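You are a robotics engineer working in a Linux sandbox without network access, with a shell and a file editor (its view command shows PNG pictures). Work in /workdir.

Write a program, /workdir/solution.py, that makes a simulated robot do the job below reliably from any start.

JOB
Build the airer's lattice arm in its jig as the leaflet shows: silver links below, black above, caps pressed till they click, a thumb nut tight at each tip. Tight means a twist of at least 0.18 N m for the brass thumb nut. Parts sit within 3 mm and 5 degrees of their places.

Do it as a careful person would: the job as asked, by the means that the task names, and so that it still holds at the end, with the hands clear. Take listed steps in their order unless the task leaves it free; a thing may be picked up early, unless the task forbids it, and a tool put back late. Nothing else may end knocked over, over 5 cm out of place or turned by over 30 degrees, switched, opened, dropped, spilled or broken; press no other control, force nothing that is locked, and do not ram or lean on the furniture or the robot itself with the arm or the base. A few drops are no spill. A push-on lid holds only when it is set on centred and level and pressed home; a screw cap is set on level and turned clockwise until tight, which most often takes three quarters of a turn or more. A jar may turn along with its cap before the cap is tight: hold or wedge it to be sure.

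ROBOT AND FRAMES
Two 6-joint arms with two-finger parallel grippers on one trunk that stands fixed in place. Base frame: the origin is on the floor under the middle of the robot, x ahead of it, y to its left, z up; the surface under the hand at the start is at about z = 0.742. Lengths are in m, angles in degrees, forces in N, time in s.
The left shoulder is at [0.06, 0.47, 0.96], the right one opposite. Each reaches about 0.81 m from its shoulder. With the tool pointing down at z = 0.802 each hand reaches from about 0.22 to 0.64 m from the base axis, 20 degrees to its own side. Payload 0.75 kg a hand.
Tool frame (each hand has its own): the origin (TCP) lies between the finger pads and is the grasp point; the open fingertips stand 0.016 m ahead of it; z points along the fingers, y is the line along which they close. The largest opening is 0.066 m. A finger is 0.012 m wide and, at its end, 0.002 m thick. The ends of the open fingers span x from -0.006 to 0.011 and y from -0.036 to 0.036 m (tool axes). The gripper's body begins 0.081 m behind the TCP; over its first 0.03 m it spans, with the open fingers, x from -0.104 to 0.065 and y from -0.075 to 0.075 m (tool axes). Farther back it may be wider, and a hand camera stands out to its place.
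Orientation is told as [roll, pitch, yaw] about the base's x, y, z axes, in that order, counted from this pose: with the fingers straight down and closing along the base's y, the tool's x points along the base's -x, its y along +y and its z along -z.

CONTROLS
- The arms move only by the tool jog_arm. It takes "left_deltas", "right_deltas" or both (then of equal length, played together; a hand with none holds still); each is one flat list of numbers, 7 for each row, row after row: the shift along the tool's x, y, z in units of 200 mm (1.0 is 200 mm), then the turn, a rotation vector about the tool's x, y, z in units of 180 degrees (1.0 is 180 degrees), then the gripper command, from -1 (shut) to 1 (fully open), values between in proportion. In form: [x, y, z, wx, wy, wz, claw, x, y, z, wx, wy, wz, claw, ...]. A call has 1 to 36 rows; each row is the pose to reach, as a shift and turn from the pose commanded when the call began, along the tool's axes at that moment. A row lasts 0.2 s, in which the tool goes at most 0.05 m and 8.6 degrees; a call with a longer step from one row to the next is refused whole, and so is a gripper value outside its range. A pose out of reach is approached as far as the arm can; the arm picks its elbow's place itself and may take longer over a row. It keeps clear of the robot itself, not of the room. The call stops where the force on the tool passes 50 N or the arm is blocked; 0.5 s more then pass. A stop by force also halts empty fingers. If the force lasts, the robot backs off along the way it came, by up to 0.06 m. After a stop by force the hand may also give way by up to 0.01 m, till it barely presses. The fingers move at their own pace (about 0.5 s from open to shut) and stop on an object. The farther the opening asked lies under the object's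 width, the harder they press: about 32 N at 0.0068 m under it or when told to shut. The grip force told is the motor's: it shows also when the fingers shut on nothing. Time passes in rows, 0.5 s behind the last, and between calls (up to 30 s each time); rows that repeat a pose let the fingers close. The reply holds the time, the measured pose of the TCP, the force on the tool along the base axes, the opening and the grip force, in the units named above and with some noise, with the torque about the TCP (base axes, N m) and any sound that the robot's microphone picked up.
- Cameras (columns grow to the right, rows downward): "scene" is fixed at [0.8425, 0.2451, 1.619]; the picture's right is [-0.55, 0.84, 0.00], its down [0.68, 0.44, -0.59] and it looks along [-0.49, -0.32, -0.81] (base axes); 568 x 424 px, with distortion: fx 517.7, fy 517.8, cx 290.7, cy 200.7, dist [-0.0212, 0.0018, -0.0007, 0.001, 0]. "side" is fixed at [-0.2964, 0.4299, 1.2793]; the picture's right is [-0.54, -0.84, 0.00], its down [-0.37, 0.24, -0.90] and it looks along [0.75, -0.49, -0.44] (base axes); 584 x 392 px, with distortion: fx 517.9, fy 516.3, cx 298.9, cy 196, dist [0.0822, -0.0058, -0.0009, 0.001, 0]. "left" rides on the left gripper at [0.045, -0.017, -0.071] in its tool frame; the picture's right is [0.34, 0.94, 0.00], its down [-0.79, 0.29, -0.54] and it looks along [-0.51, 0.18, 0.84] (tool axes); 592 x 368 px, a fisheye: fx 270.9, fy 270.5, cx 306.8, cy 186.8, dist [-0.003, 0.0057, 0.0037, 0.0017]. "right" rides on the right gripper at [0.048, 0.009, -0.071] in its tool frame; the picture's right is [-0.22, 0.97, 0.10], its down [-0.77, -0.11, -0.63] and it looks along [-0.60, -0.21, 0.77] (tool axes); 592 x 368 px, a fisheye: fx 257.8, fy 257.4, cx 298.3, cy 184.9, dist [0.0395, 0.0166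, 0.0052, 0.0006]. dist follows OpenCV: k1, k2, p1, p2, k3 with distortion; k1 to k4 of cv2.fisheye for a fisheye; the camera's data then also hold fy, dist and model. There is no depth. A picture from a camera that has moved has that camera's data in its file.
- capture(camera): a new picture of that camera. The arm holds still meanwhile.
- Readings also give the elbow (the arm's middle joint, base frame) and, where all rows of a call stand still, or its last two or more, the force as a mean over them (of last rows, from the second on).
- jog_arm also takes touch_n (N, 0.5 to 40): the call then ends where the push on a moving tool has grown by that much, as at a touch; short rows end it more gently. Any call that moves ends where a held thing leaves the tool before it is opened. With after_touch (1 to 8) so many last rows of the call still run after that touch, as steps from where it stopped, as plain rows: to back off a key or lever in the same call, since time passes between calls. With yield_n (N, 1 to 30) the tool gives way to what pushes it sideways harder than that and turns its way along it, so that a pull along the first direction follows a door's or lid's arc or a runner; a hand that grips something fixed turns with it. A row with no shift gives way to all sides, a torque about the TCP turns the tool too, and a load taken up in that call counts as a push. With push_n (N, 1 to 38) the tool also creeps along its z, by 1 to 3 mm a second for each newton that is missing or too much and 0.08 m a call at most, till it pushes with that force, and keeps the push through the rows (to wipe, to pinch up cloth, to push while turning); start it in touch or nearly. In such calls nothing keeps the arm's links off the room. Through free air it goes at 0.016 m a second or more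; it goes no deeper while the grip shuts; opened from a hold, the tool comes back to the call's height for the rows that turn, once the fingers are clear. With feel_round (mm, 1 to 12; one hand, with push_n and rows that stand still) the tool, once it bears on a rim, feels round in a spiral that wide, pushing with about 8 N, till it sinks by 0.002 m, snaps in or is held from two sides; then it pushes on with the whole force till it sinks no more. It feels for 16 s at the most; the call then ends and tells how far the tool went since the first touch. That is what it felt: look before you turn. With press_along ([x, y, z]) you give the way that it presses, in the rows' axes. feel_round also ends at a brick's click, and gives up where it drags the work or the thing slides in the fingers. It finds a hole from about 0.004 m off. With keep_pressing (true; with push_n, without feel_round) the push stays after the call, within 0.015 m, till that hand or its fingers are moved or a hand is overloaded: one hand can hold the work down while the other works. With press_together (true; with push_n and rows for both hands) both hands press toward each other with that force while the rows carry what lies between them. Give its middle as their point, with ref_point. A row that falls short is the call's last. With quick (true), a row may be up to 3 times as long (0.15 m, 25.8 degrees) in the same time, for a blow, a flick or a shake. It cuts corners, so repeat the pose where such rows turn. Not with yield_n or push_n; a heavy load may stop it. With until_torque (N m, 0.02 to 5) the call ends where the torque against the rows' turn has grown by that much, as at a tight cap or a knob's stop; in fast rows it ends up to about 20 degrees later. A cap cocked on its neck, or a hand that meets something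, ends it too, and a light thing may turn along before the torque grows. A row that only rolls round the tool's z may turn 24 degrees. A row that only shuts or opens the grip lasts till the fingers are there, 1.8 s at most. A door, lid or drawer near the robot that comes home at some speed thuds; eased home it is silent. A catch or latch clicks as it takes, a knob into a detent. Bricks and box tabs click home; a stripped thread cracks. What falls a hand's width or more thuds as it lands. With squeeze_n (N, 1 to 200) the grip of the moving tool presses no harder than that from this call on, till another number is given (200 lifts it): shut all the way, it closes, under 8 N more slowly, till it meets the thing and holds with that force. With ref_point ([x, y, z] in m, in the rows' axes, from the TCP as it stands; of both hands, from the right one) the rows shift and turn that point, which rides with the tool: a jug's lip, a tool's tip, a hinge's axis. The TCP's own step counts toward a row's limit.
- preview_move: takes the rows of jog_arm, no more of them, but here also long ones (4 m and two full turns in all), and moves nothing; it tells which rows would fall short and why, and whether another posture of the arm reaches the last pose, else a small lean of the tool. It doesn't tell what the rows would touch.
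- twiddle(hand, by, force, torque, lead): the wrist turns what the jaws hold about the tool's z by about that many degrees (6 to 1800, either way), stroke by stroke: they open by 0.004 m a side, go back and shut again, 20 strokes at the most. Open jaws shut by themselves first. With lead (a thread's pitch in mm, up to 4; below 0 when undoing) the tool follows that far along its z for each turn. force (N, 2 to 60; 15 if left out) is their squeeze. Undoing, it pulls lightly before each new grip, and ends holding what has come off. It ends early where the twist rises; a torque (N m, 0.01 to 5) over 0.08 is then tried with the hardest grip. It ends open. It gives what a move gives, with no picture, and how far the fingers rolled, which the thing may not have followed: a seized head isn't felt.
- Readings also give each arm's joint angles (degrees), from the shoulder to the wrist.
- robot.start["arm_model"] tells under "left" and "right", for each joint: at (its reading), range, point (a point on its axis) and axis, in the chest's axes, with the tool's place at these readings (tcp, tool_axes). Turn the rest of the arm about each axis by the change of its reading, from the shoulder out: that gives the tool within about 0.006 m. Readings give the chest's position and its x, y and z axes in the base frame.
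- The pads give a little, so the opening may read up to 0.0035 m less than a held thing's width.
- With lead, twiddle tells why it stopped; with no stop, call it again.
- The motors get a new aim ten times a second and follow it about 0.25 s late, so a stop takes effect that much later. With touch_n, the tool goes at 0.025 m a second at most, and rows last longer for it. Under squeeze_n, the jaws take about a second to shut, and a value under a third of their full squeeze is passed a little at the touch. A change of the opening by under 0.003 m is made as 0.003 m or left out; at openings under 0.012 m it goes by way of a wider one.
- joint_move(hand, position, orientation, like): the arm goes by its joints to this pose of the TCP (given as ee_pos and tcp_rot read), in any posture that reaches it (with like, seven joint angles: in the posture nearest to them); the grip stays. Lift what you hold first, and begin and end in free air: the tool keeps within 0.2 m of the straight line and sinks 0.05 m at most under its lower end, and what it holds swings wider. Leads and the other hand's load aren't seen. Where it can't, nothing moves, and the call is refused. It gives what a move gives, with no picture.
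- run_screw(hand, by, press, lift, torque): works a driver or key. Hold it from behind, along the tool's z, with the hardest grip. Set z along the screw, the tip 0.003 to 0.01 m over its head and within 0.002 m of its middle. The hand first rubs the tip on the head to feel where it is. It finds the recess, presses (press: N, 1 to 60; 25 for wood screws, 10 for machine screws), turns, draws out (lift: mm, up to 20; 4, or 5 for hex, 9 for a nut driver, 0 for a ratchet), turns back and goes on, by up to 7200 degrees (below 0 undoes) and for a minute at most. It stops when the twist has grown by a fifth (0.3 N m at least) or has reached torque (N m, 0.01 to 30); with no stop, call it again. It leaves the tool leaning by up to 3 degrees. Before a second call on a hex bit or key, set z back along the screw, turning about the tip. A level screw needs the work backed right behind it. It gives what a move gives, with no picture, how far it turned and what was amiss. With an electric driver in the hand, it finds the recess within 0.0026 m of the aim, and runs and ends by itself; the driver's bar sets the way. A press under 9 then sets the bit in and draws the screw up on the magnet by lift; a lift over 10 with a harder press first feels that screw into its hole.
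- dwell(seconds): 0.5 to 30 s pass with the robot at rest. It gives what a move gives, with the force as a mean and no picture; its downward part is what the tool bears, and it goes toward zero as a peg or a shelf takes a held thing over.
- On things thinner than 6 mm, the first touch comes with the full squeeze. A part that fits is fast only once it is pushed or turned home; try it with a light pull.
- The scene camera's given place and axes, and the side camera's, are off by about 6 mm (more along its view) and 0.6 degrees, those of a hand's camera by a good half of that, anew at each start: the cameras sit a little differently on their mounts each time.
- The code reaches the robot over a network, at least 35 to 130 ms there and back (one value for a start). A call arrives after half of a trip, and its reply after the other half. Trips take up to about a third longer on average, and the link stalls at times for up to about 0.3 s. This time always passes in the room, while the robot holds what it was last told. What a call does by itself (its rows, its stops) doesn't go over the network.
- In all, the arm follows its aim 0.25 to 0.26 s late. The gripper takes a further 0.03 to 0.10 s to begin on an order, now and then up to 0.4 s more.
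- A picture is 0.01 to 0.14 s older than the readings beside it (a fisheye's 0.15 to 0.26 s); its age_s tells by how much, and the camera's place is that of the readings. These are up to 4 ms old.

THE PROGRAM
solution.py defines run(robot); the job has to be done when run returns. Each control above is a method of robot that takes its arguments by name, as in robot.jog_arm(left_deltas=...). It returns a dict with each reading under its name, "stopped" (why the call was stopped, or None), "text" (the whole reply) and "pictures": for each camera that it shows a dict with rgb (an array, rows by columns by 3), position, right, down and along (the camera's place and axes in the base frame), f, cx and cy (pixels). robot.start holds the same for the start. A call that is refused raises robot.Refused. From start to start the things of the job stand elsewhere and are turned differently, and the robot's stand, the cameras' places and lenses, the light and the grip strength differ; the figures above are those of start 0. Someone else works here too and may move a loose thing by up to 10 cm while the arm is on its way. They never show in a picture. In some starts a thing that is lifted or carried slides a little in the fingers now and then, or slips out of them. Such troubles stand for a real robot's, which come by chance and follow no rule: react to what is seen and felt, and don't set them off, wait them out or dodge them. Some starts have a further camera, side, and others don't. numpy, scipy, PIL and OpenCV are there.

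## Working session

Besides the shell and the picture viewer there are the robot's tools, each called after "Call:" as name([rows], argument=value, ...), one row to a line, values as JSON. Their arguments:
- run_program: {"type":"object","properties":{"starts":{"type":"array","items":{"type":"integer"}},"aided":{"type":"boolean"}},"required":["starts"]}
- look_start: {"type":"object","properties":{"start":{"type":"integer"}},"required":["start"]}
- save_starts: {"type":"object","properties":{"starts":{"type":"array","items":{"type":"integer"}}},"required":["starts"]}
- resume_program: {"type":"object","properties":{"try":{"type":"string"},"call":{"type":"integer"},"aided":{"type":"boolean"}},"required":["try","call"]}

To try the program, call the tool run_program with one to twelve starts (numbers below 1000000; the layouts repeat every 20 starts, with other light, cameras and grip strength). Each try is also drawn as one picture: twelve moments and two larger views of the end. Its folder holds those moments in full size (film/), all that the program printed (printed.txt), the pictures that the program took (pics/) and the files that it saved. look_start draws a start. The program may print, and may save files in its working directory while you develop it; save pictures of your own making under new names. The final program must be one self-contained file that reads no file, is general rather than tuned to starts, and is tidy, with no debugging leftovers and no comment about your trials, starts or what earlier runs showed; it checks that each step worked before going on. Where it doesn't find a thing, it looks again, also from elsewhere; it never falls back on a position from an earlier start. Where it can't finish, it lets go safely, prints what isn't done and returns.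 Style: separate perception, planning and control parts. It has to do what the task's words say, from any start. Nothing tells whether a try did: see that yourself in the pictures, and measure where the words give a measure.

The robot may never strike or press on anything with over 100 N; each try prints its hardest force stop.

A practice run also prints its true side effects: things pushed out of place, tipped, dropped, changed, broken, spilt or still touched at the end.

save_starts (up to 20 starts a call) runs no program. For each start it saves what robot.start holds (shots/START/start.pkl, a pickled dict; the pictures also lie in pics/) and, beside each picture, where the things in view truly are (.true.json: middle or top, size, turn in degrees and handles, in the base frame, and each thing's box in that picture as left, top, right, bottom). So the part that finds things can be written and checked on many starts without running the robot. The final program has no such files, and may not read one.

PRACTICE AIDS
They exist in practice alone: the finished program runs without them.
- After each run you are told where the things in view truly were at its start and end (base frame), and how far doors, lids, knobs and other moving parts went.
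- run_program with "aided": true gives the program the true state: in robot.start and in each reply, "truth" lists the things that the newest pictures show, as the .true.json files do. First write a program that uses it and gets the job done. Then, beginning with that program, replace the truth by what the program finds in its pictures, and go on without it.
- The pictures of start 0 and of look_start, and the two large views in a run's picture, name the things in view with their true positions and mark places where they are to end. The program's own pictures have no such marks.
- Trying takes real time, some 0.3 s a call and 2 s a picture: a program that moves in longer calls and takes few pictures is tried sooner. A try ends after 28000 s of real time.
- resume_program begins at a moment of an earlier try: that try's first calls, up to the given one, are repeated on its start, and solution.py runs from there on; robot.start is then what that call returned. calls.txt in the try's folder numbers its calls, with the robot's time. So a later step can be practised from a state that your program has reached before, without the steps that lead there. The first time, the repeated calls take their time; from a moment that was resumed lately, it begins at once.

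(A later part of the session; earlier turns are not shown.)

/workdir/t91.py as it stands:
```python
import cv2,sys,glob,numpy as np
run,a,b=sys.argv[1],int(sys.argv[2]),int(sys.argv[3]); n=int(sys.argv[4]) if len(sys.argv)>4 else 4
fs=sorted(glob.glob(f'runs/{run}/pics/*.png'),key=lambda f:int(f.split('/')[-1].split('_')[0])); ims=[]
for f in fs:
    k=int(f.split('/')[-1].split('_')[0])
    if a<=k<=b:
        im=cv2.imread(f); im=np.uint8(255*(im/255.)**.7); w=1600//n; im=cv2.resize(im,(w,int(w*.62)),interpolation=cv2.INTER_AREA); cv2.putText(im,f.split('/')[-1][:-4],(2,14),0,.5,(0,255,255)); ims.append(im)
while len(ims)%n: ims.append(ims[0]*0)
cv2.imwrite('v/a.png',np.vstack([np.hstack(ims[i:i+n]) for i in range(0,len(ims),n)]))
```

View /workdir/v/s62.png

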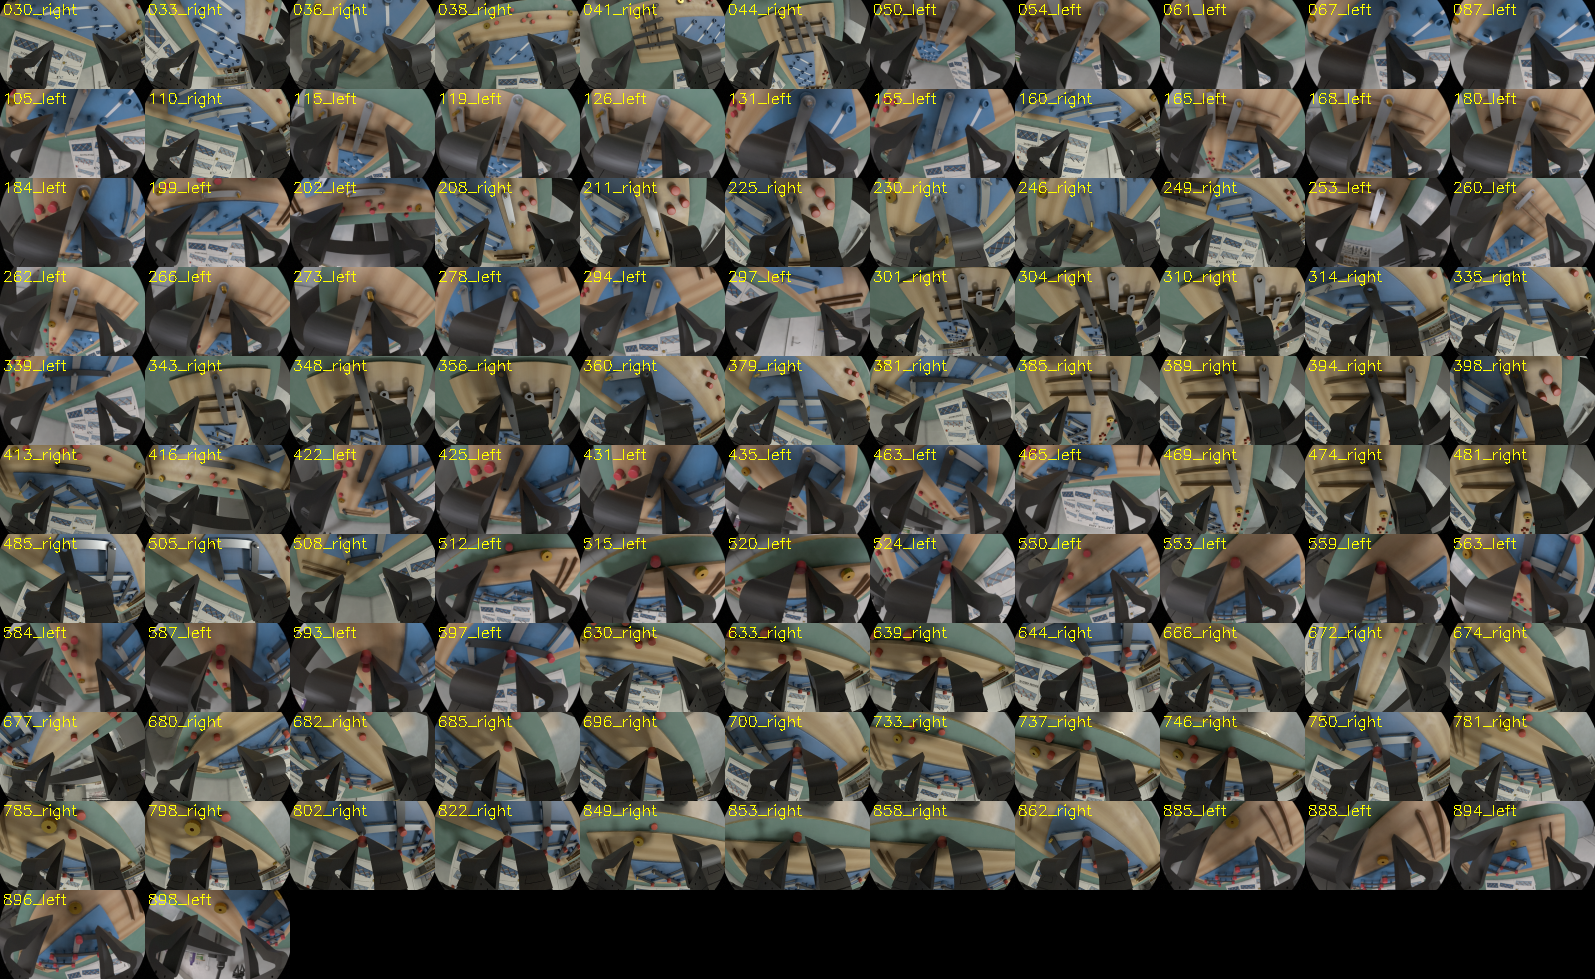

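View /workdir/v/s65.png

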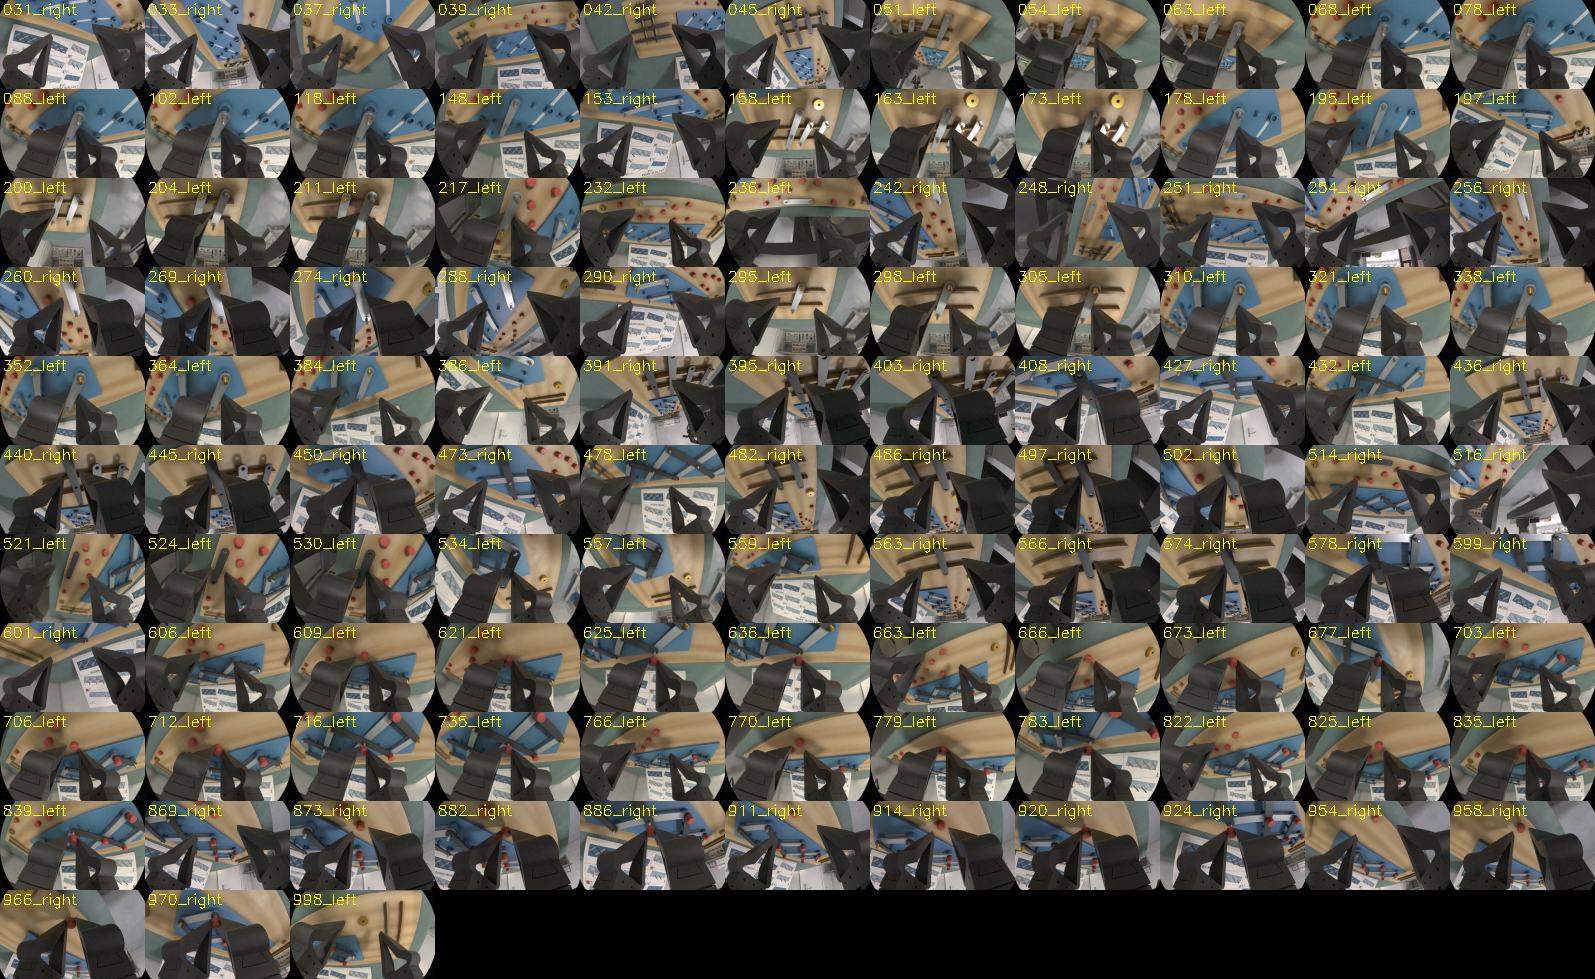

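View /workdir/v/s66.png

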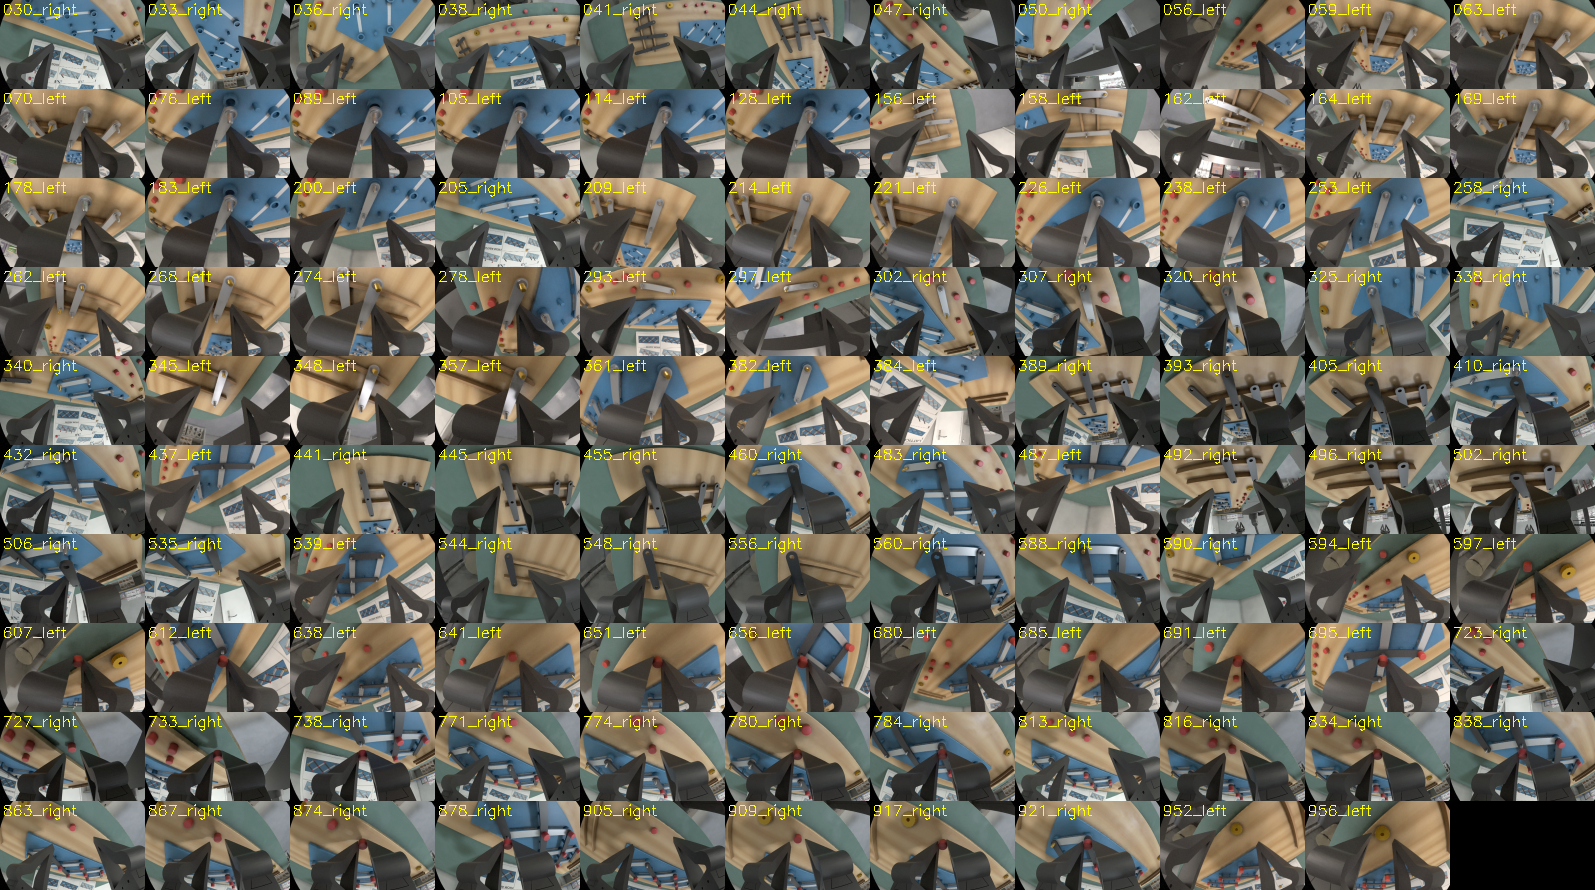

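Call:
run_program(starts=[69,70,71,72,73,74,75,76,77,78,79,80])

```text
start 69: the program ran to its end; ended at 1675 s after 1218 calls; force stops 0; side effects: none; picture: runs/046_start69/film.png
truly, at the start (base frame, m): long silver link middle [0.514, 0.27, 0.765], turned -100.0 degrees; long silver link middle [0.465, 0.269, 0.765], turned 66.0 degrees; short silver link middle [0.409, 0.283, 0.766], turned -95.0 degrees; short silver link middle [0.37, 0.29, 0.766], turned 75.0 degrees; long black link middle [0.448, -0.327, 0.76], turned 77.0 degrees; long black link middle [0.405, -0.323, 0.76], turned -99.0 degrees; short black link middle [0.355, -0.313, 0.76], turned -103.0 degrees; short black link middle [0.312, -0.313, 0.76], turned 65.0 degrees; red pivot cap middle [0.32, 0.1, 0.752], turned 85.0 degrees; red pivot cap middle [0.298, -0.021, 0.752], turned -72.0 degrees; red pivot cap middle [0.331, -0.078, 0.752], turned -52.0 degrees; red pivot cap middle [0.295, -0.135, 0.752], turned -156.0 degrees; red pivot cap middle [0.337, 0.051, 0.752], turned 179.0 degrees; red pivot cap middle [0.337, 0.014, 0.752], turned 49.0 degrees; brass thumb nut middle [0.324, 0.168, 0.751], turned 21.0 degrees; red pivot cap middle [0.353, -0.025, 0.752], turned -148.0 degrees
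truly, at the end (base frame, m): long silver link middle [0.452, -0.078, 0.772], turned -55.0 degrees; long silver link middle [0.461, 0.035, 0.772], turned -55.0 degrees; short silver link middle [0.491, 0.118, 0.773], turned -56.0 degrees; short silver link middle [0.42, -0.161, 0.773], turned 125.0 degrees; long black link middle [0.461, 0.035, 0.772], turned 45.0 degrees; long black link middle [0.452, -0.078, 0.772], turned -135.0 degrees; short black link middle [0.444, 0.122, 0.772], turned 46.0 degrees; short black link middle [0.468, -0.165, 0.772], turned -135.0 degrees; red pivot cap middle [0.512, 0.087, 0.781], turned 37.0 degrees; red pivot cap middle [0.409, -0.018, 0.781], turned -107.0 degrees; red pivot cap middle [0.452, -0.078, 0.781], turned -73.0 degrees; red pivot cap middle [0.399, -0.131, 0.781], turned -171.0 degrees; red pivot cap middle [0.418, 0.095, 0.781], turned -89.0 degrees; red pivot cap middle [0.461, 0.035, 0.781], turned 49.0 degrees; brass thumb nut middle [0.47, 0.148, 0.78], turned -42.0 degrees; red pivot cap middle [0.504, -0.026, 0.781], turned -163.0 degrees
The lattice arm is built: 8 links seated, 8 caps clicked, 2 thumb nuts tight.

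start 70: the program ran to its end; ended at 1772 s after 1305 calls; force stops 0; side effects: none; picture: runs/046_start70/film.png
truly, at the start (base frame, m): long silver link middle [0.463, 0.318, 0.78], turned -90.0 degrees; long silver link middle [0.428, 0.33, 0.78], turned 92.0 degrees; short silver link middle [0.394, 0.334, 0.782], turned 96.0 degrees; short silver link middle [0.35, 0.326, 0.782], turned -77.0 degrees; long black link middle [0.499, -0.288, 0.776], turned -82.0 degrees; long black link middle [0.449, -0.286, 0.776], turned -83.0 degrees; short black link middle [0.394, -0.29, 0.776], turned 107.0 degrees; short black link middle [0.346, -0.289, 0.776], turned 87.0 degrees; red pivot cap middle [0.312, 0.102, 0.766], turned 16.0 degrees; red pivot cap middle [0.307, 0.059, 0.766], turned 115.0 degrees; red pivot cap middle [0.302, 0.022, 0.766], turned 53.0 degrees; red pivot cap middle [0.312, -0.155, 0.766], turned 70.0 degrees; red pivot cap middle [0.344, 0.112, 0.766], turned 173.0 degrees; red pivot cap middle [0.341, 0.067, 0.766], turned 160.0 degrees; brass thumb nut middle [0.326, 0.205, 0.766], turned 119.0 degrees; red pivot cap middle [0.346, -0.063, 0.766], turned 120.0 degrees
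truly, at the end (base frame, m): long silver link middle [0.463, 0.078, 0.785], turned 131.0 degrees; long silver link middle [0.467, -0.033, 0.785], turned 132.0 degrees; short silver link middle [0.484, 0.161, 0.787], turned -49.0 degrees; short silver link middle [0.445, -0.116, 0.787], turned 132.0 degrees; long black link middle [0.463, 0.078, 0.786], turned -128.0 degrees; long black link middle [0.466, -0.033, 0.786], turned -129.0 degrees; short black link middle [0.492, -0.115, 0.786], turned 51.0 degrees; short black link middle [0.437, 0.16, 0.786], turned -129.0 degrees; red pivot cap middle [0.415, 0.132, 0.794], turned 121.0 degrees; red pivot cap middle [0.511, 0.024, 0.794], turned 129.0 degrees; red pivot cap middle [0.419, 0.021, 0.794], turned 42.0 degrees; red pivot cap middle [0.421, -0.089, 0.794], turned 60.0 degrees; red pivot cap middle [0.507, 0.134, 0.794], turned 121.0 degrees; red pivot cap middle [0.463, 0.078, 0.794], turned 97.0 degrees; brass thumb nut middle [0.46, 0.188, 0.793], turned 48.0 degrees; red pivot cap middle [0.467, -0.033, 0.794], turned 101.0 degrees
The lattice arm is built: 8 links seated, 8 caps clicked, 2 thumb nuts tight.

start 71: the program ran to its end; ended at 1855 s after 1277 calls; force stops 0; side effects: none; picture: runs/046_start71/film.png
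truly, at the start (base frame, m): long silver link middle [0.452, 0.222, 0.777], turned 87.0 degrees; long silver link middle [0.405, 0.217, 0.777], turned 89.0 degrees; short silver link middle [0.373, 0.227, 0.778], turned 88.0 degrees; short silver link middle [0.34, 0.223, 0.778], turned 84.0 degrees; long black link middle [0.448, -0.387, 0.772], turned 75.0 degrees; long black link middle [0.408, -0.383, 0.772], turned -108.0 degrees; short black link middle [0.361, -0.382, 0.772], turned -88.0 degrees; short black link middle [0.308, -0.378, 0.772], turned 98.0 degrees; red pivot cap middle [0.279, -0.009, 0.763], turned 169.0 degrees; red pivot cap middle [0.301, -0.024, 0.763], turned -132.0 degrees; red pivot cap middle [0.266, -0.108, 0.751], turned -1.0 degrees; red pivot cap middle [0.259, -0.143, 0.751], turned 83.0 degrees; red pivot cap middle [0.337, -0.001, 0.763], turned 67.0 degrees; red pivot cap middle [0.342, -0.034, 0.763], turned 8.0 degrees; brass thumb nut middle [0.271, 0.128, 0.756], turned 148.0 degrees; red pivot cap middle [0.345, -0.078, 0.763], turned 65.0 degrees
truly, at the end (base frame, m): long silver link middle [0.435, -0.134, 0.782], turned 128.0 degrees; long silver link middle [0.438, -0.024, 0.782], turned 128.0 degrees; short silver link middle [0.41, -0.214, 0.783], turned 128.0 degrees; short silver link middle [0.463, 0.056, 0.783], turned -52.0 degrees; long black link middle [0.438, -0.025, 0.782], turned 49.0 degrees; long black link middle [0.435, -0.133, 0.782], turned -132.0 degrees; short black link middle [0.417, 0.058, 0.782], turned -131.0 degrees; short black link middle [0.456, -0.216, 0.782], turned 48.0 degrees; red pivot cap middle [0.394, 0.031, 0.79], turned 98.0 degrees; red pivot cap middle [0.438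, -0.024, 0.79], turned -152.0 degrees; red pivot cap middle [0.389, -0.186, 0.79], turned 43.0 degrees; red pivot cap middle [0.435, -0.134, 0.79], turned 126.0 degrees; red pivot cap middle [0.485, 0.028, 0.79], turned 33.0 degrees; red pivot cap middle [0.482, -0.08, 0.79], turned 9.0 degrees; brass thumb nut middle [0.441, 0.084, 0.79], turned 173.0 degrees; red pivot cap middle [0.391, -0.078, 0.79], turned 51.0 degrees
The lattice arm is built: 8 links seated, 8 caps clicked, 2 thumb nuts tight.

start 72: the program ran to its end; ended at 11 s after 10 calls; force stops 0; side effects: none; picture: runs/046_start72/film.png
truly, at the start (base frame, m): long silver link middle [0.453, 0.332, 0.774], turned 97.0 degrees; long silver link middle [0.395, 0.327, 0.774], turned -89.0 degrees; short silver link middle [0.348, 0.322, 0.776], turned -65.0 degrees; short silver link middle [0.3, 0.317, 0.776], turned 96.0 degrees; long black link middle [0.503, -0.288, 0.769], turned -93.0 degrees; long black link middle [0.455, -0.294, 0.769], turned 100.0 degrees; short black link middle [0.414, -0.296, 0.769], turned 84.0 degrees; short black link middle [0.366, -0.299, 0.769], turned -81.0 degrees; red pivot cap middle [0.262, 0.065, 0.75], turned 95.0 degrees; red pivot cap middle [0.305, 0.068, 0.76], turned 90.0 degrees; red pivot cap middle [0.274, -0.055, 0.749], turned 74.0 degrees; red pivot cap middle [0.348, -0.114, 0.76], turned 135.0 degrees; red pivot cap middle [0.335, 0.118, 0.76], turned -163.0 degrees; red pivot cap middle [0.329, 0.045, 0.76], turned 28.0 degrees; brass thumb nut middle [0.323, 0.18, 0.76], turned -173.0 degrees; red pivot cap middle [0.34, -0.001, 0.76], turned 118.0 degrees
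truly, at the end (base frame, m): long silver link middle [0.453, 0.332, 0.774], turned 97.0 degrees; long silver link middle [0.395, 0.327, 0.774], turned -89.0 degrees; short silver link middle [0.348, 0.322, 0.776], turned -65.0 degrees; short silver link middle [0.3, 0.317, 0.776], turned 96.0 degrees; long black link middle [0.503, -0.288, 0.769], turned -93.0 degrees; long black link middle [0.455, -0.294, 0.769], turned 100.0 degrees; short black link middle [0.414, -0.296, 0.769], turned 84.0 degrees; short black link middle [0.366, -0.299, 0.769], turned -81.0 degrees; red pivot cap middle [0.262, 0.065, 0.75], turned 95.0 degrees; red pivot cap middle [0.305, 0.068, 0.76], turned 90.0 degrees; red pivot cap middle [0.274, -0.055, 0.749], turned 74.0 degrees; red pivot cap middle [0.348, -0.114, 0.76], turned 135.0 degrees; red pivot cap middle [0.335, 0.118, 0.76], turned -163.0 degrees; red pivot cap middle [0.329, 0.045, 0.76], turned 28.0 degrees; brass thumb nut middle [0.323, 0.18, 0.76], turned -173.0 degrees; red pivot cap middle [0.34, -0.001, 0.76], turned 118.0 degrees
Stopped: the jig was not found.
Not fitted: 2 x long silver link, 2 x short silver link, 2 x long black link, 2 x short black link, 8 x cap, 2 x thumb nut.

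start 73: the program ran to its end; ended at 1806 s after 1300 calls; force stops 0; side effects: none; picture: runs/046_start73/film.png
truly, at the start (base frame, m): long silver link middle [0.534, 0.262, 0.773], turned 91.0 degrees; long silver link middle [0.454, 0.276, 0.773], turned -100.0 degrees; short silver link middle [0.421, 0.268, 0.774], turned 81.0 degrees; short silver link middle [0.371, 0.279, 0.774], turned 85.0 degrees; long black link middle [0.465, -0.324, 0.768], turned 75.0 degrees; long black link middle [0.416, -0.324, 0.768], turned 70.0 degrees; short black link middle [0.369, -0.316, 0.768], turned 71.0 degrees; short black link middle [0.321, -0.313, 0.768], turned 72.0 degrees; red pivot cap middle [0.333, 0.091, 0.758], turned -153.0 degrees; red pivot cap middle [0.312, -0.003, 0.758], turned -14.0 degrees; red pivot cap middle [0.314, -0.103, 0.758], turned -122.0 degrees; red pivot cap middle [0.273, -0.184, 0.747], turned 88.0 degrees; red pivot cap middle [0.379, 0.125, 0.758], turned 47.0 degrees; red pivot cap middle [0.366, 0.0, 0.758], turned -77.0 degrees; brass thumb nut middle [0.382, 0.164, 0.758], turned 148.0 degrees; red pivot cap middle [0.373, -0.047, 0.758], turned -68.0 degrees
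truly, at the end (base frame, m): long silver link middle [0.464, -0.087, 0.779], turned 125.0 degrees; long silver link middle [0.474, 0.03, 0.779], turned -55.0 degrees; short silver link middle [0.507, 0.115, 0.78], turned -56.0 degrees; short silver link middle [0.432, -0.171, 0.78], turned 124.0 degrees; long black link middle [0.465, -0.086, 0.779], turned 45.0 degrees; long black link middle [0.474, 0.03, 0.779], turned 45.0 degrees; short black link middle [0.458, 0.12, 0.779], turned 44.0 degrees; short black link middle [0.48, -0.176, 0.779], turned 44.0 degrees; red pivot cap middle [0.431, 0.093, 0.788], turned -47.0 degrees; red pivot cap middle [0.518, -0.032, 0.788], turned -39.0 degrees; red pivot cap middle [0.508, -0.149, 0.788], turned -139.0 degrees; red pivot cap middle [0.464, -0.087, 0.788], turned -118.0 degrees; red pivot cap middle [0.528, 0.083, 0.788], turned 62.0 degrees; red pivot cap middle [0.474, 0.03, 0.788], turned -59.0 degrees; brass thumb nut middle [0.485, 0.146, 0.787], turned -133.0 degrees; red pivot cap middle [0.421, -0.024, 0.788], turned -71.0 degrees
The lattice arm is built: 8 links seated, 8 caps clicked, 2 thumb nuts tight.

start 74: the program ran to its end; ended at 1863 s after 1301 calls; force stops 0; side effects: none; picture: runs/046_start74/film.png
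truly, at the start (base frame, m): long silver link middle [0.517, 0.318, 0.777], turned 92.0 degrees; long silver link middle [0.469, 0.326, 0.777], turned 87.0 degrees; short silver link middle [0.422, 0.329, 0.778], turned 66.0 degrees; short silver link middle [0.376, 0.332, 0.778], turned 87.0 degrees; long black link middle [0.481, -0.298, 0.772], turned -91.0 degrees; long black link middle [0.436, -0.301, 0.772], turned -77.0 degrees; short black link middle [0.388, -0.3, 0.772], turned 78.0 degrees; short black link middle [0.337, -0.29, 0.772], turned -92.0 degrees; red pivot cap middle [0.323, 0.11, 0.763], turned -50.0 degrees; red pivot cap middle [0.308, 0.076, 0.751], turned 53.0 degrees; red pivot cap middle [0.291, 0.027, 0.751], turned 46.0 degrees; red pivot cap middle [0.291, -0.077, 0.751], turned 68.0 degrees; red pivot cap middle [0.388, 0.139, 0.763], turned 2.0 degrees; red pivot cap middle [0.384, 0.043, 0.763], turned -132.0 degrees; brass thumb nut middle [0.352, 0.167, 0.762], turned 22.0 degrees; red pivot cap middle [0.366, -0.019, 0.763], turned -111.0 degrees
truly, at the end (base frame, m): long silver link middle [0.473, -0.042, 0.782], turned 127.0 degrees; long silver link middle [0.48, 0.068, 0.782], turned 127.0 degrees; short silver link middle [0.508, 0.15, 0.784], turned -53.0 degrees; short silver link middle [0.444, -0.123, 0.784], turned 126.0 degrees; long black link middle [0.48, 0.068, 0.783], turned -134.0 degrees; long black link middle [0.473, -0.042, 0.783], turned -134.0 degrees; short black link middle [0.461, 0.152, 0.783], turned -133.0 degrees; short black link middle [0.491, -0.126, 0.783], turned -135.0 degrees; red pivot cap middle [0.437, 0.126, 0.791], turned 40.0 degrees; red pivot cap middle [0.48, 0.068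, 0.791], turned 8.0 degrees; red pivot cap middle [0.43, 0.016, 0.791], turned 23.0 degrees; red pivot cap middle [0.516, -0.1, 0.791], turned 67.0 degrees; red pivot cap middle [0.529, 0.121, 0.791], turned 13.0 degrees; red pivot cap middle [0.523, 0.01, 0.791], turned -147.0 degrees; brass thumb nut middle [0.486, 0.179, 0.79], turned -149.0 degrees; red pivot cap middle [0.473, -0.042, 0.791], turned -130.0 degrees
The lattice arm is built: 8 links seated, 8 caps clicked, 2 thumb nuts tight.

start 75: the program ran to its end; ended at 2043 s after 1394 calls; force stops 0; side effects: none; picture: runs/046_start75/film.png
truly, at the start (base frame, m): long silver link middle [0.49, 0.295, 0.764], turned 83.0 degrees; long silver link middle [0.451, 0.284, 0.764], turned 82.0 degrees; short silver link middle [0.4, 0.296, 0.765], turned 77.0 degrees; short silver link middle [0.334, 0.3, 0.765], turned 72.0 degrees; long black link middle [0.484, -0.307, 0.758], turned -81.0 degrees; long black link middle [0.438, -0.308, 0.758], turned 92.0 degrees; short black link middle [0.39, -0.313, 0.758], turned -75.0 degrees; short black link middle [0.343, -0.313, 0.758], turned -59.0 degrees; red pivot cap middle [0.287, 0.126, 0.738], turned -127.0 degrees; red pivot cap middle [0.292, 0.011, 0.738], turned 139.0 degrees; red pivot cap middle [0.323, -0.062, 0.75], turned 117.0 degrees; red pivot cap middle [0.255, -0.155, 0.738], turned -69.0 degrees; red pivot cap middle [0.341, 0.101, 0.75], turned -136.0 degrees; red pivot cap middle [0.358, -0.001, 0.75], turned -61.0 degrees; brass thumb nut middle [0.333, 0.214, 0.749], turned 70.0 degrees; red pivot cap middle [0.359, -0.06, 0.75], turned 84.0 degrees
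truly, at the end (base frame, m): long silver link middle [0.463, -0.075, 0.772], turned 129.0 degrees; long silver link middle [0.464, 0.05, 0.772], turned 129.0 degrees; short silver link middle [0.435, -0.168, 0.773], turned 128.0 degrees; short silver link middle [0.492, 0.143, 0.773], turned -51.0 degrees; long black link middle [0.464, 0.05, 0.772], turned -131.0 degrees; long black link middle [0.463, -0.074, 0.772], turned 49.0 degrees; short black link middle [0.439, 0.144, 0.772], turned -131.0 degrees; short black link middle [0.488, -0.169, 0.772], turned 49.0 degrees; red pivot cap middle [0.517, 0.111, 0.782], turned -171.0 degrees; red pivot cap middle [0.516, -0.012, 0.782], turned -175.0 degrees; red pivot cap middle [0.514, -0.138, 0.782], turned 95.0 degrees; red pivot cap middle [0.464, 0.05, 0.782], turned -15.0 degrees; red pivot cap middle [0.413, 0.113, 0.782], turned -45.0 degrees; red pivot cap middle [0.412, -0.011, 0.782], turned -62.0 degrees; brass thumb nut middle [0.467, 0.175, 0.781], turned 153.0 degrees; red pivot cap middle [0.463, -0.075, 0.782], turned 69.0 degrees
The lattice arm is built: 8 links seated, 8 caps clicked, 2 thumb nuts tight.

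start 76: the program ran to its end; ended at 1632 s after 1204 calls; force stops 0; side effects: none; picture: runs/046_start76/film.png
truly, at the start (base frame, m): long silver link middle [0.438, 0.397, 0.762], turned 84.0 degrees; long silver link middle [0.392, 0.391, 0.762], turned 94.0 degrees; short silver link middle [0.326, 0.396, 0.763], turned 101.0 degrees; short silver link middle [0.291, 0.388, 0.763], turned 96.0 degrees; long black link middle [0.495, -0.204, 0.757], turned 84.0 degrees; long black link middle [0.442, -0.208, 0.757], turned 92.0 degrees; short black link middle [0.397, -0.217, 0.757], turned -82.0 degrees; short black link middle [0.35, -0.221, 0.757], turned -84.0 degrees; red pivot cap middle [0.263, 0.06, 0.737], turned -71.0 degrees; red pivot cap middle [0.257, 0.112, 0.737], turned -128.0 degrees; red pivot cap middle [0.302, 0.052, 0.748], turned -154.0 degrees; red pivot cap middle [0.305, -0.031, 0.748], turned 163.0 degrees; red pivot cap middle [0.286, 0.218, 0.748], turned 103.0 degrees; red pivot cap middle [0.298, 0.11, 0.748], turned -86.0 degrees; brass thumb nut middle [0.273, 0.291, 0.748], turned -49.0 degrees; red pivot cap middle [0.33, 0.045, 0.748], turned 31.0 degrees
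truly, at the end (base frame, m): long silver link middle [0.447, 0.038, 0.769], turned 136.0 degrees; long silver link middle [0.434, 0.154, 0.769], turned 136.0 degrees; short silver link middle [0.45, 0.243, 0.77], turned -45.0 degrees; short silver link middle [0.431, -0.051, 0.77], turned 135.0 degrees; long black link middle [0.435, 0.154, 0.769], turned 56.0 degrees; long black link middle [0.446, 0.038, 0.769], turned 56.0 degrees; short black link middle [0.48, -0.047, 0.769], turned -124.0 degrees; short black link middle [0.401, 0.239, 0.769], turned 55.0 degrees; red pivot cap middle [0.489, 0.101, 0.778], turned -178.0 degrees; red pivot cap middle [0.38, 0.207, 0.778], turned 126.0 degrees; red pivot cap middle [0.392, 0.091, 0.778], turned 147.0 degrees; red pivot cap middle [0.404, -0.025, 0.778], turned 163.0 degrees; red pivot cap middle [0.477, 0.216, 0.778], turned -153.0 degrees; red pivot cap middle [0.434, 0.154, 0.778], turned -162.0 degrees; brass thumb nut middle [0.423, 0.27, 0.777], turned -163.0 degrees; red pivot cap middle [0.447, 0.038, 0.778], turned -34.0 degrees
The lattice arm is built: 8 links seated, 8 caps clicked, 2 thumb nuts tight.

start 77: the program ran to its end; ended at 1682 s after 1223 calls; force stops 0; side effects: none; picture: runs/046_start77/film.png
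truly, at the start (base frame, m): long silver link middle [0.444, 0.355, 0.764], turned 91.0 degrees; long silver link middle [0.4, 0.342, 0.764], turned 94.0 degrees; short silver link middle [0.359, 0.332, 0.765], turned 110.0 degrees; short silver link middle [0.313, 0.337, 0.765], turned 93.0 degrees; long black link middle [0.49, -0.27, 0.758], turned 99.0 degrees; long black link middle [0.439, -0.275, 0.758], turned 108.0 degrees; short black link middle [0.391, -0.268, 0.758], turned 112.0 degrees; short black link middle [0.341, -0.278, 0.758], turned 96.0 degrees; red pivot cap middle [0.287, 0.098, 0.749], turned -105.0 degrees; red pivot cap middle [0.3, 0.045, 0.749], turned 57.0 degrees; red pivot cap middle [0.306, -0.053, 0.749], turned 175.0 degrees; red pivot cap middle [0.278, -0.135, 0.738], turned -66.0 degrees; red pivot cap middle [0.344, 0.098, 0.749], turned 159.0 degrees; red pivot cap middle [0.346, 0.064, 0.749], turned 125.0 degrees; brass thumb nut middle [0.339, 0.222, 0.749], turned 59.0 degrees; red pivot cap middle [0.323, 0.018, 0.749], turned -128.0 degrees
truly, at the end (base frame, m): long silver link middle [0.448, 0.098, 0.771], turned 133.0 degrees; long silver link middle [0.453, -0.026, 0.771], turned 132.0 degrees; short silver link middle [0.431, -0.12, 0.773], turned 132.0 degrees; short silver link middle [0.47, 0.192, 0.773], turned -48.0 degrees; long black link middle [0.448, 0.098, 0.772], turned 52.0 degrees; long black link middle [0.453, -0.026, 0.772], turned 53.0 degrees; short black link middle [0.483, -0.118, 0.772], turned 52.0 degrees; short black link middle [0.418, 0.19, 0.772], turned 52.0 degrees; red pivot cap middle [0.393, 0.158, 0.781], turned 180.0 degrees; red pivot cap middle [0.503, 0.038, 0.781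], turned 67.0 degrees; red pivot cap middle [0.453, -0.026, 0.781], turned 159.0 degrees; red pivot cap middle [0.404, -0.09, 0.781], turned -23.0 degrees; red pivot cap middle [0.497, 0.162, 0.781], turned -83.0 degrees; red pivot cap middle [0.448, 0.098, 0.781], turned 48.0 degrees; brass thumb nut middle [0.443, 0.222, 0.78], turned 82.0 degrees; red pivot cap middle [0.399, 0.034, 0.781], turned 171.0 degrees
The lattice arm is built: 8 links seated, 8 caps clicked, 2 thumb nuts tight.

start 78: the program ran to its end; ended at 1710 s after 1301 calls; force stops 0; side effects: none; picture: runs/046_start78/film.png
truly, at the start (base frame, m): long silver link middle [0.513, 0.214, 0.78], turned 99.0 degrees; long silver link middle [0.474, 0.237, 0.78], turned 90.0 degrees; short silver link middle [0.432, 0.225, 0.781], turned 87.0 degrees; short silver link middle [0.378, 0.229, 0.781], turned 63.0 degrees; long black link middle [0.505, -0.368, 0.775], turned -101.0 degrees; long black link middle [0.452, -0.366, 0.775], turned -99.0 degrees; short black link middle [0.404, -0.364, 0.775], turned 93.0 degrees; short black link middle [0.364, -0.363, 0.775], turned -74.0 degrees; red pivot cap middle [0.337, 0.062, 0.766], turned 35.0 degrees; red pivot cap middle [0.339, -0.034, 0.766], turned -56.0 degrees; red pivot cap middle [0.309, -0.1, 0.755], turned 133.0 degrees; red pivot cap middle [0.302, -0.216, 0.755], turned -33.0 degrees; red pivot cap middle [0.356, -0.007, 0.766], turned -128.0 degrees; red pivot cap middle [0.378, -0.037, 0.766], turned 123.0 degrees; brass thumb nut middle [0.371, 0.095, 0.766], turned 165.0 degrees; red pivot cap middle [0.379, -0.097, 0.766], turned -4.0 degrees
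truly, at the end (base frame, m): long silver link middle [0.492, -0.016, 0.786], turned 128.0 degrees; long silver link middle [0.489, -0.126, 0.786], turned 128.0 degrees; short silver link middle [0.463, -0.208, 0.787], turned 127.0 degrees; short silver link middle [0.518, 0.066, 0.787], turned -53.0 degrees; long black link middle [0.489, -0.126, 0.786], turned -132.0 degrees; long black link middle [0.492, -0.016, 0.786], turned -132.0 degrees; short black link middle [0.472, 0.068, 0.786], turned 48.0 degrees; short black link middle [0.509, -0.21, 0.786], turned -133.0 degrees; red pivot cap middle [0.54, 0.037, 0.795], turned 48.0 degrees; red pivot cap middle [0.492, -0.016, 0.795], turned -73.0 degrees; red pivot cap middle [0.441, -0.18, 0.795], turned -21.0 degrees; red pivot cap middle [0.448, 0.041, 0.795], turned -61.0 degrees; red pivot cap middle [0.536, -0.072, 0.795], turned 106.0 degrees; brass thumb nut middle [0.496, 0.094, 0.794], turned 91.0 degrees; red pivot cap middle [0.445, -0.07, 0.795], turned -26.0 degrees; brass thumb nut middle [0.485, -0.237, 0.794], turned 38.0 degrees
The lattice arm is built: 8 links seated, 8 caps clicked, 2 thumb nuts tight.

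start 79: the program ran to its end; ended at 1762 s after 1222 calls; force stops 0; side effects: none; picture: runs/046_start79/film.png
truly, at the start (base frame, m): long silver link middle [0.495, 0.248, 0.769], turned 72.0 degrees; long silver link middle [0.434, 0.252, 0.769], turned 89.0 degrees; short silver link middle [0.396, 0.253, 0.771], turned -82.0 degrees; short silver link middle [0.338, 0.254, 0.771], turned 89.0 degrees; long black link middle [0.463, -0.379, 0.764], turned 94.0 degrees; long black link middle [0.419, -0.38, 0.764], turned 83.0 degrees; short black link middle [0.373, -0.382, 0.764], turned -102.0 degrees; short black link middle [0.325, -0.377, 0.764], turned -106.0 degrees; red pivot cap middle [0.305, 0.092, 0.755], turned -24.0 degrees; red pivot cap middle [0.266, -0.074, 0.743], turned 70.0 degrees; red pivot cap middle [0.304, -0.099, 0.755], turned 168.0 degrees; red pivot cap middle [0.267, -0.159, 0.743], turned 94.0 degrees; red pivot cap middle [0.36, 0.104, 0.755], turned 6.0 degrees; red pivot cap middle [0.329, -0.003, 0.755], turned -1.0 degrees; brass thumb nut middle [0.317, 0.125, 0.755], turned 37.0 degrees; red pivot cap middle [0.34, -0.114, 0.755], turned -118.0 degrees
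truly, at the end (base frame, m): long silver link middle [0.45, -0.125, 0.777], turned -51.0 degrees; long silver link middle [0.453, -0.003, 0.777], turned 128.0 degrees; short silver link middle [0.422, -0.216, 0.778], turned 128.0 degrees; short silver link middle [0.481, 0.087, 0.778], turned -52.0 degrees; long black link middle [0.45, -0.125, 0.777], turned 49.0 degrees; long black link middle [0.453, -0.003, 0.777], turned 48.0 degrees; short black link middle [0.43, 0.089, 0.777], turned 47.0 degrees; short black link middle [0.473, -0.217, 0.777], turned -132.0 degrees; red pivot cap middle [0.403, 0.06, 0.786], turned -87.0 degrees; red pivot cap middle [0.502, -0.065, 0.786], turned 84.0 degrees; red pivot cap middle [0.4, -0.062, 0.786], turned 153.0 degrees; red pivot cap middle [0.5, -0.187, 0.786], turned 120.0 degrees; red pivot cap middle [0.506, 0.056, 0.786], turned 4.0 degrees; red pivot cap middle [0.453, -0.003, 0.786], turned -27.0 degrees; brass thumb nut middle [0.457, 0.119, 0.785], turned 107.0 degrees; red pivot cap middle [0.45, -0.125, 0.786], turned -131.0 degrees
The lattice arm is built: 8 links seated, 8 caps clicked, 2 thumb nuts tight.

start 80: the program ran to its end; ended at 1675 s after 1216 calls; force stops 0; side effects: none; picture: runs/046_start80/film.png
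truly, at the start (base frame, m): long silver link middle [0.459, 0.272, 0.773], turned 99.0 degrees; long silver link middle [0.427, 0.278, 0.773], turned 100.0 degrees; short silver link middle [0.371, 0.269, 0.775], turned 57.0 degrees; short silver link middle [0.318, 0.275, 0.775], turned -93.0 degrees; long black link middle [0.49, -0.329, 0.769], turned 99.0 degrees; long black link middle [0.442, -0.324, 0.769], turned 92.0 degrees; short black link middle [0.396, -0.327, 0.769], turned -69.0 degrees; short black link middle [0.346, -0.328, 0.769], turned -104.0 degrees; red pivot cap middle [0.305, 0.079, 0.759], turned -165.0 degrees; red pivot cap middle [0.272, -0.043, 0.748], turned 62.0 degrees; red pivot cap middle [0.309, -0.051, 0.759], turned -50.0 degrees; red pivot cap middle [0.323, -0.123, 0.759], turned -29.0 degrees; red pivot cap middle [0.342, 0.038, 0.759], turned 68.0 degrees; red pivot cap middle [0.366, 0.013, 0.759], turned 56.0 degrees; brass thumb nut middle [0.29, 0.167, 0.759], turned 177.0 degrees; red pivot cap middle [0.344, -0.063, 0.759], turned -175.0 degrees
truly, at the end (base frame, m): long silver link middle [0.46, -0.083, 0.78], turned 132.0 degrees; long silver link middle [0.456, 0.031, 0.78], turned 132.0 degrees; short silver link middle [0.476, 0.117, 0.781], turned -49.0 degrees; short silver link middle [0.439, -0.169, 0.781], turned 131.0 degrees; long black link middle [0.46, -0.083, 0.78], turned 52.0 degrees; long black link middle [0.456, 0.031, 0.78], turned 53.0 degrees; short black link middle [0.428, 0.116, 0.78], turned -128.0 degrees; short black link middle [0.487, -0.168, 0.78], turned -129.0 degrees; red pivot cap middle [0.501, 0.089, 0.789], turned 163.0 degrees; red pivot cap middle [0.505, -0.024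, 0.789], turned -69.0 degrees; red pivot cap middle [0.41, -0.028, 0.789], turned -68.0 degrees; red pivot cap middle [0.415, -0.141, 0.789], turned -48.0 degrees; red pivot cap middle [0.406, 0.086, 0.789], turned 3.0 degrees; red pivot cap middle [0.456, 0.031, 0.789], turned 65.0 degrees; brass thumb nut middle [0.451, 0.145, 0.788], turned 13.0 degrees; red pivot cap middle [0.46, -0.083, 0.789], turned 166.0 degrees
The lattice arm is built: 8 links seated, 8 caps clicked, 2 thumb nuts tight.
```

```bash
cd /workdir && ls runs/046_start72/pics && python t91.py 046_start72 0 99 3; grep -n "def find_jig" -B60 -A60 src/2*.py | cut -d- -f3- | head -220
```

```text
000_left.json
000_left.png
000_right.json
000_right.png
000_scene.json
000_scene.png
000_side.json
000_side.png
006_scene.json
006_scene.png
007_side.json
007_side.png
008_scene.json
008_scene.png
009_side.json
009_side.png
010_left.json
010_left.png
011_right.json
011_right.png
# =============================================================================
# Perception: the jig, and where the hands and their cameras truly are
# =============================================================================

class View:
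    """A picture with the true pose of its camera and, for a hand's camera, of the tool."""

    def __init__(self, picture, camera, tool=None):
        self.picture, self.camera, self.tool = picture, camera, tool
        self.into = camera.inverse()

    def pixels(self, points):
        return self.picture.project(self.into(points))

    def shows(self, points):
        return self.picture.shows(self.pixels(points))

    def looks(self, points):
        return qualities(sample(self.picture.rgb, self.pixels(points)))

    def without(self, things):
        """A copy of the view in which the things count as hidden."""
        picture = copy.copy(self.picture)
        picture.usable = picture.usable.copy()
        for thing in things:
            for solid in thing.shape.solids:
                rim = solid.rim(GREY, 4 * MM).points
                corners = thing.point(np.r_[rim, rim - (solid.high - solid.low) * UP])
                if self.shows(corners).any():
                    picture.cover(self.into(corners), margin=1)
        return View(picture, self.camera, self.tool)

    def edges_of(self, thing, screens=()):
        """The thing's edges, in its own frame, that this view should show."""
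        edges = thing.shape.edges(thing.local(self.camera.p))
        pixels = self.pixels(thing.point(edges.points))
        apart = np.diff(np.cumsum(norm(np.diff(pixels, axis=0, prepend=0))) // 2.5, prepend=0) > 0
        edges = edges[apart & self.picture.shows(pixels)]
        points = thing.point(edges.points)
        hidden = np.zeros(len(edges), bool)
        for other in [thing, *screens]:
            if other.pose.tilt < 30 * DEG:
                hidden |= other.hides(points, self.camera.p, -0.3 * MM if other is thing else 0.8 * MM)
        return edges[~hidden]


def best_nudge(view, edges, pivot, covariance):
    """The shift and turn about the pivot that lay the edges best on the picture."""
    seen = edges.placed(view.into)
    return seek(lambda points, stage: edge_support(view.picture, seen, view.into(points), (7, 4, 2)[stage]),
                edges.points, pivot, covariance)


src/22_calib.py:54:def find_jig(views, level):
    """The jig's rough pose: the blue oblong with less blue all round it."""
    cell = 4 * MM
    xs, ys = np.arange(0.15, 0.8, cell), np.arange(-0.5, 0.5, cell)
    points = grid(xs, ys, [level]).reshape(len(xs), len(ys), 3)
    blue, seen = 0, 0
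    for view in views:
        looks, shown = view.looks(points) @ BLUE, view.shows(points)
        if shown.any():
            blue = blue + shown * np.clip((looks - np.percentile(looks[shown], 60) - 0.2) / 0.3, 0, 1)
            seen = seen + shown
    blue = np.float32(blue / np.maximum(seen, 1))
    offsets = grid(np.arange(-45, 46) * cell, np.arange(-65, 66) * cell, [0]).reshape(91, 131, 3)
    best, pose = 0.4, None
    for yaw in np.arange(-24, 25, 2) * DEG:
        beyond = np.max((abs(offsets @ rot_z(yaw)) - JIG.half)[..., :2], -1)
        inside, around = beyond < 0, (beyond > 0) & (beyond < 0.035)
        score = cv2.filter2D(blue, -1, np.float32(inside / inside.sum() - around / around.sum()))
        if score.max() > best:
            best, pose = score.max(), Pose(points.reshape(-1, 3)[score.argmax()], rot_z(yaw))
    return pose


class Calibration:
    """The jig's pose and scale and both arms' errors, fitted to all sightings of the jig.

    An arm's errors are the shift and tilt of its base, each joint's offset and
    gain, and the shift and tilt of its tool.  From here on, poses are in the
    jig's frame.
    """

    JIG_SPREAD = np.r_[0.02, 0.02, 0.012, 2 * DEG, 0.06]
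    ARM_SPREAD = np.r_[[1 * MM] * 3, [0.25 * DEG] * 2, np.array([1, 0.6, 0.6, 3, 3, 3]) * DEG,
                       [0.004] * 6, [0.6 * MM] * 3, [0.3 * DEG] * 2]
    SCATTER = np.diag(np.repeat([0.3 * MM, 0.08 * DEG], 3) ** 2)
    ERRORS = {"left": slice(5, 27), "right": slice(27, 49)}

    def __init__(self, arms):
        self.arms, self.rough_jig = arms, Pose()
        self.mounts, self.lenses = {}, {}
        self.sightings = []
        self.x = np.zeros(49)
        self.refit()

    @property
    def scale(self):
        return 1 + self.x[4]

    @property
    def jig(self):
        return Thing(JIG, Pose(), self.scale)

    def base(self, x=None):
        """The pose of the robot's base frame."""
        x = self.x if x is None else x
        return self.rough_jig.nudged(np.r_[x[:3], 0, 0, x[3]]).inverse()

    def _errors(self, side, x):
        errors = (self.x if x is None else x)[self.ERRORS[side]]
        shoulder = Pose(self.arms[side].shoulder)
        base = self.base(x) @ shoulder.nudged(np.r_[errors[:5], 0]) @ shoulder.inverse()
```

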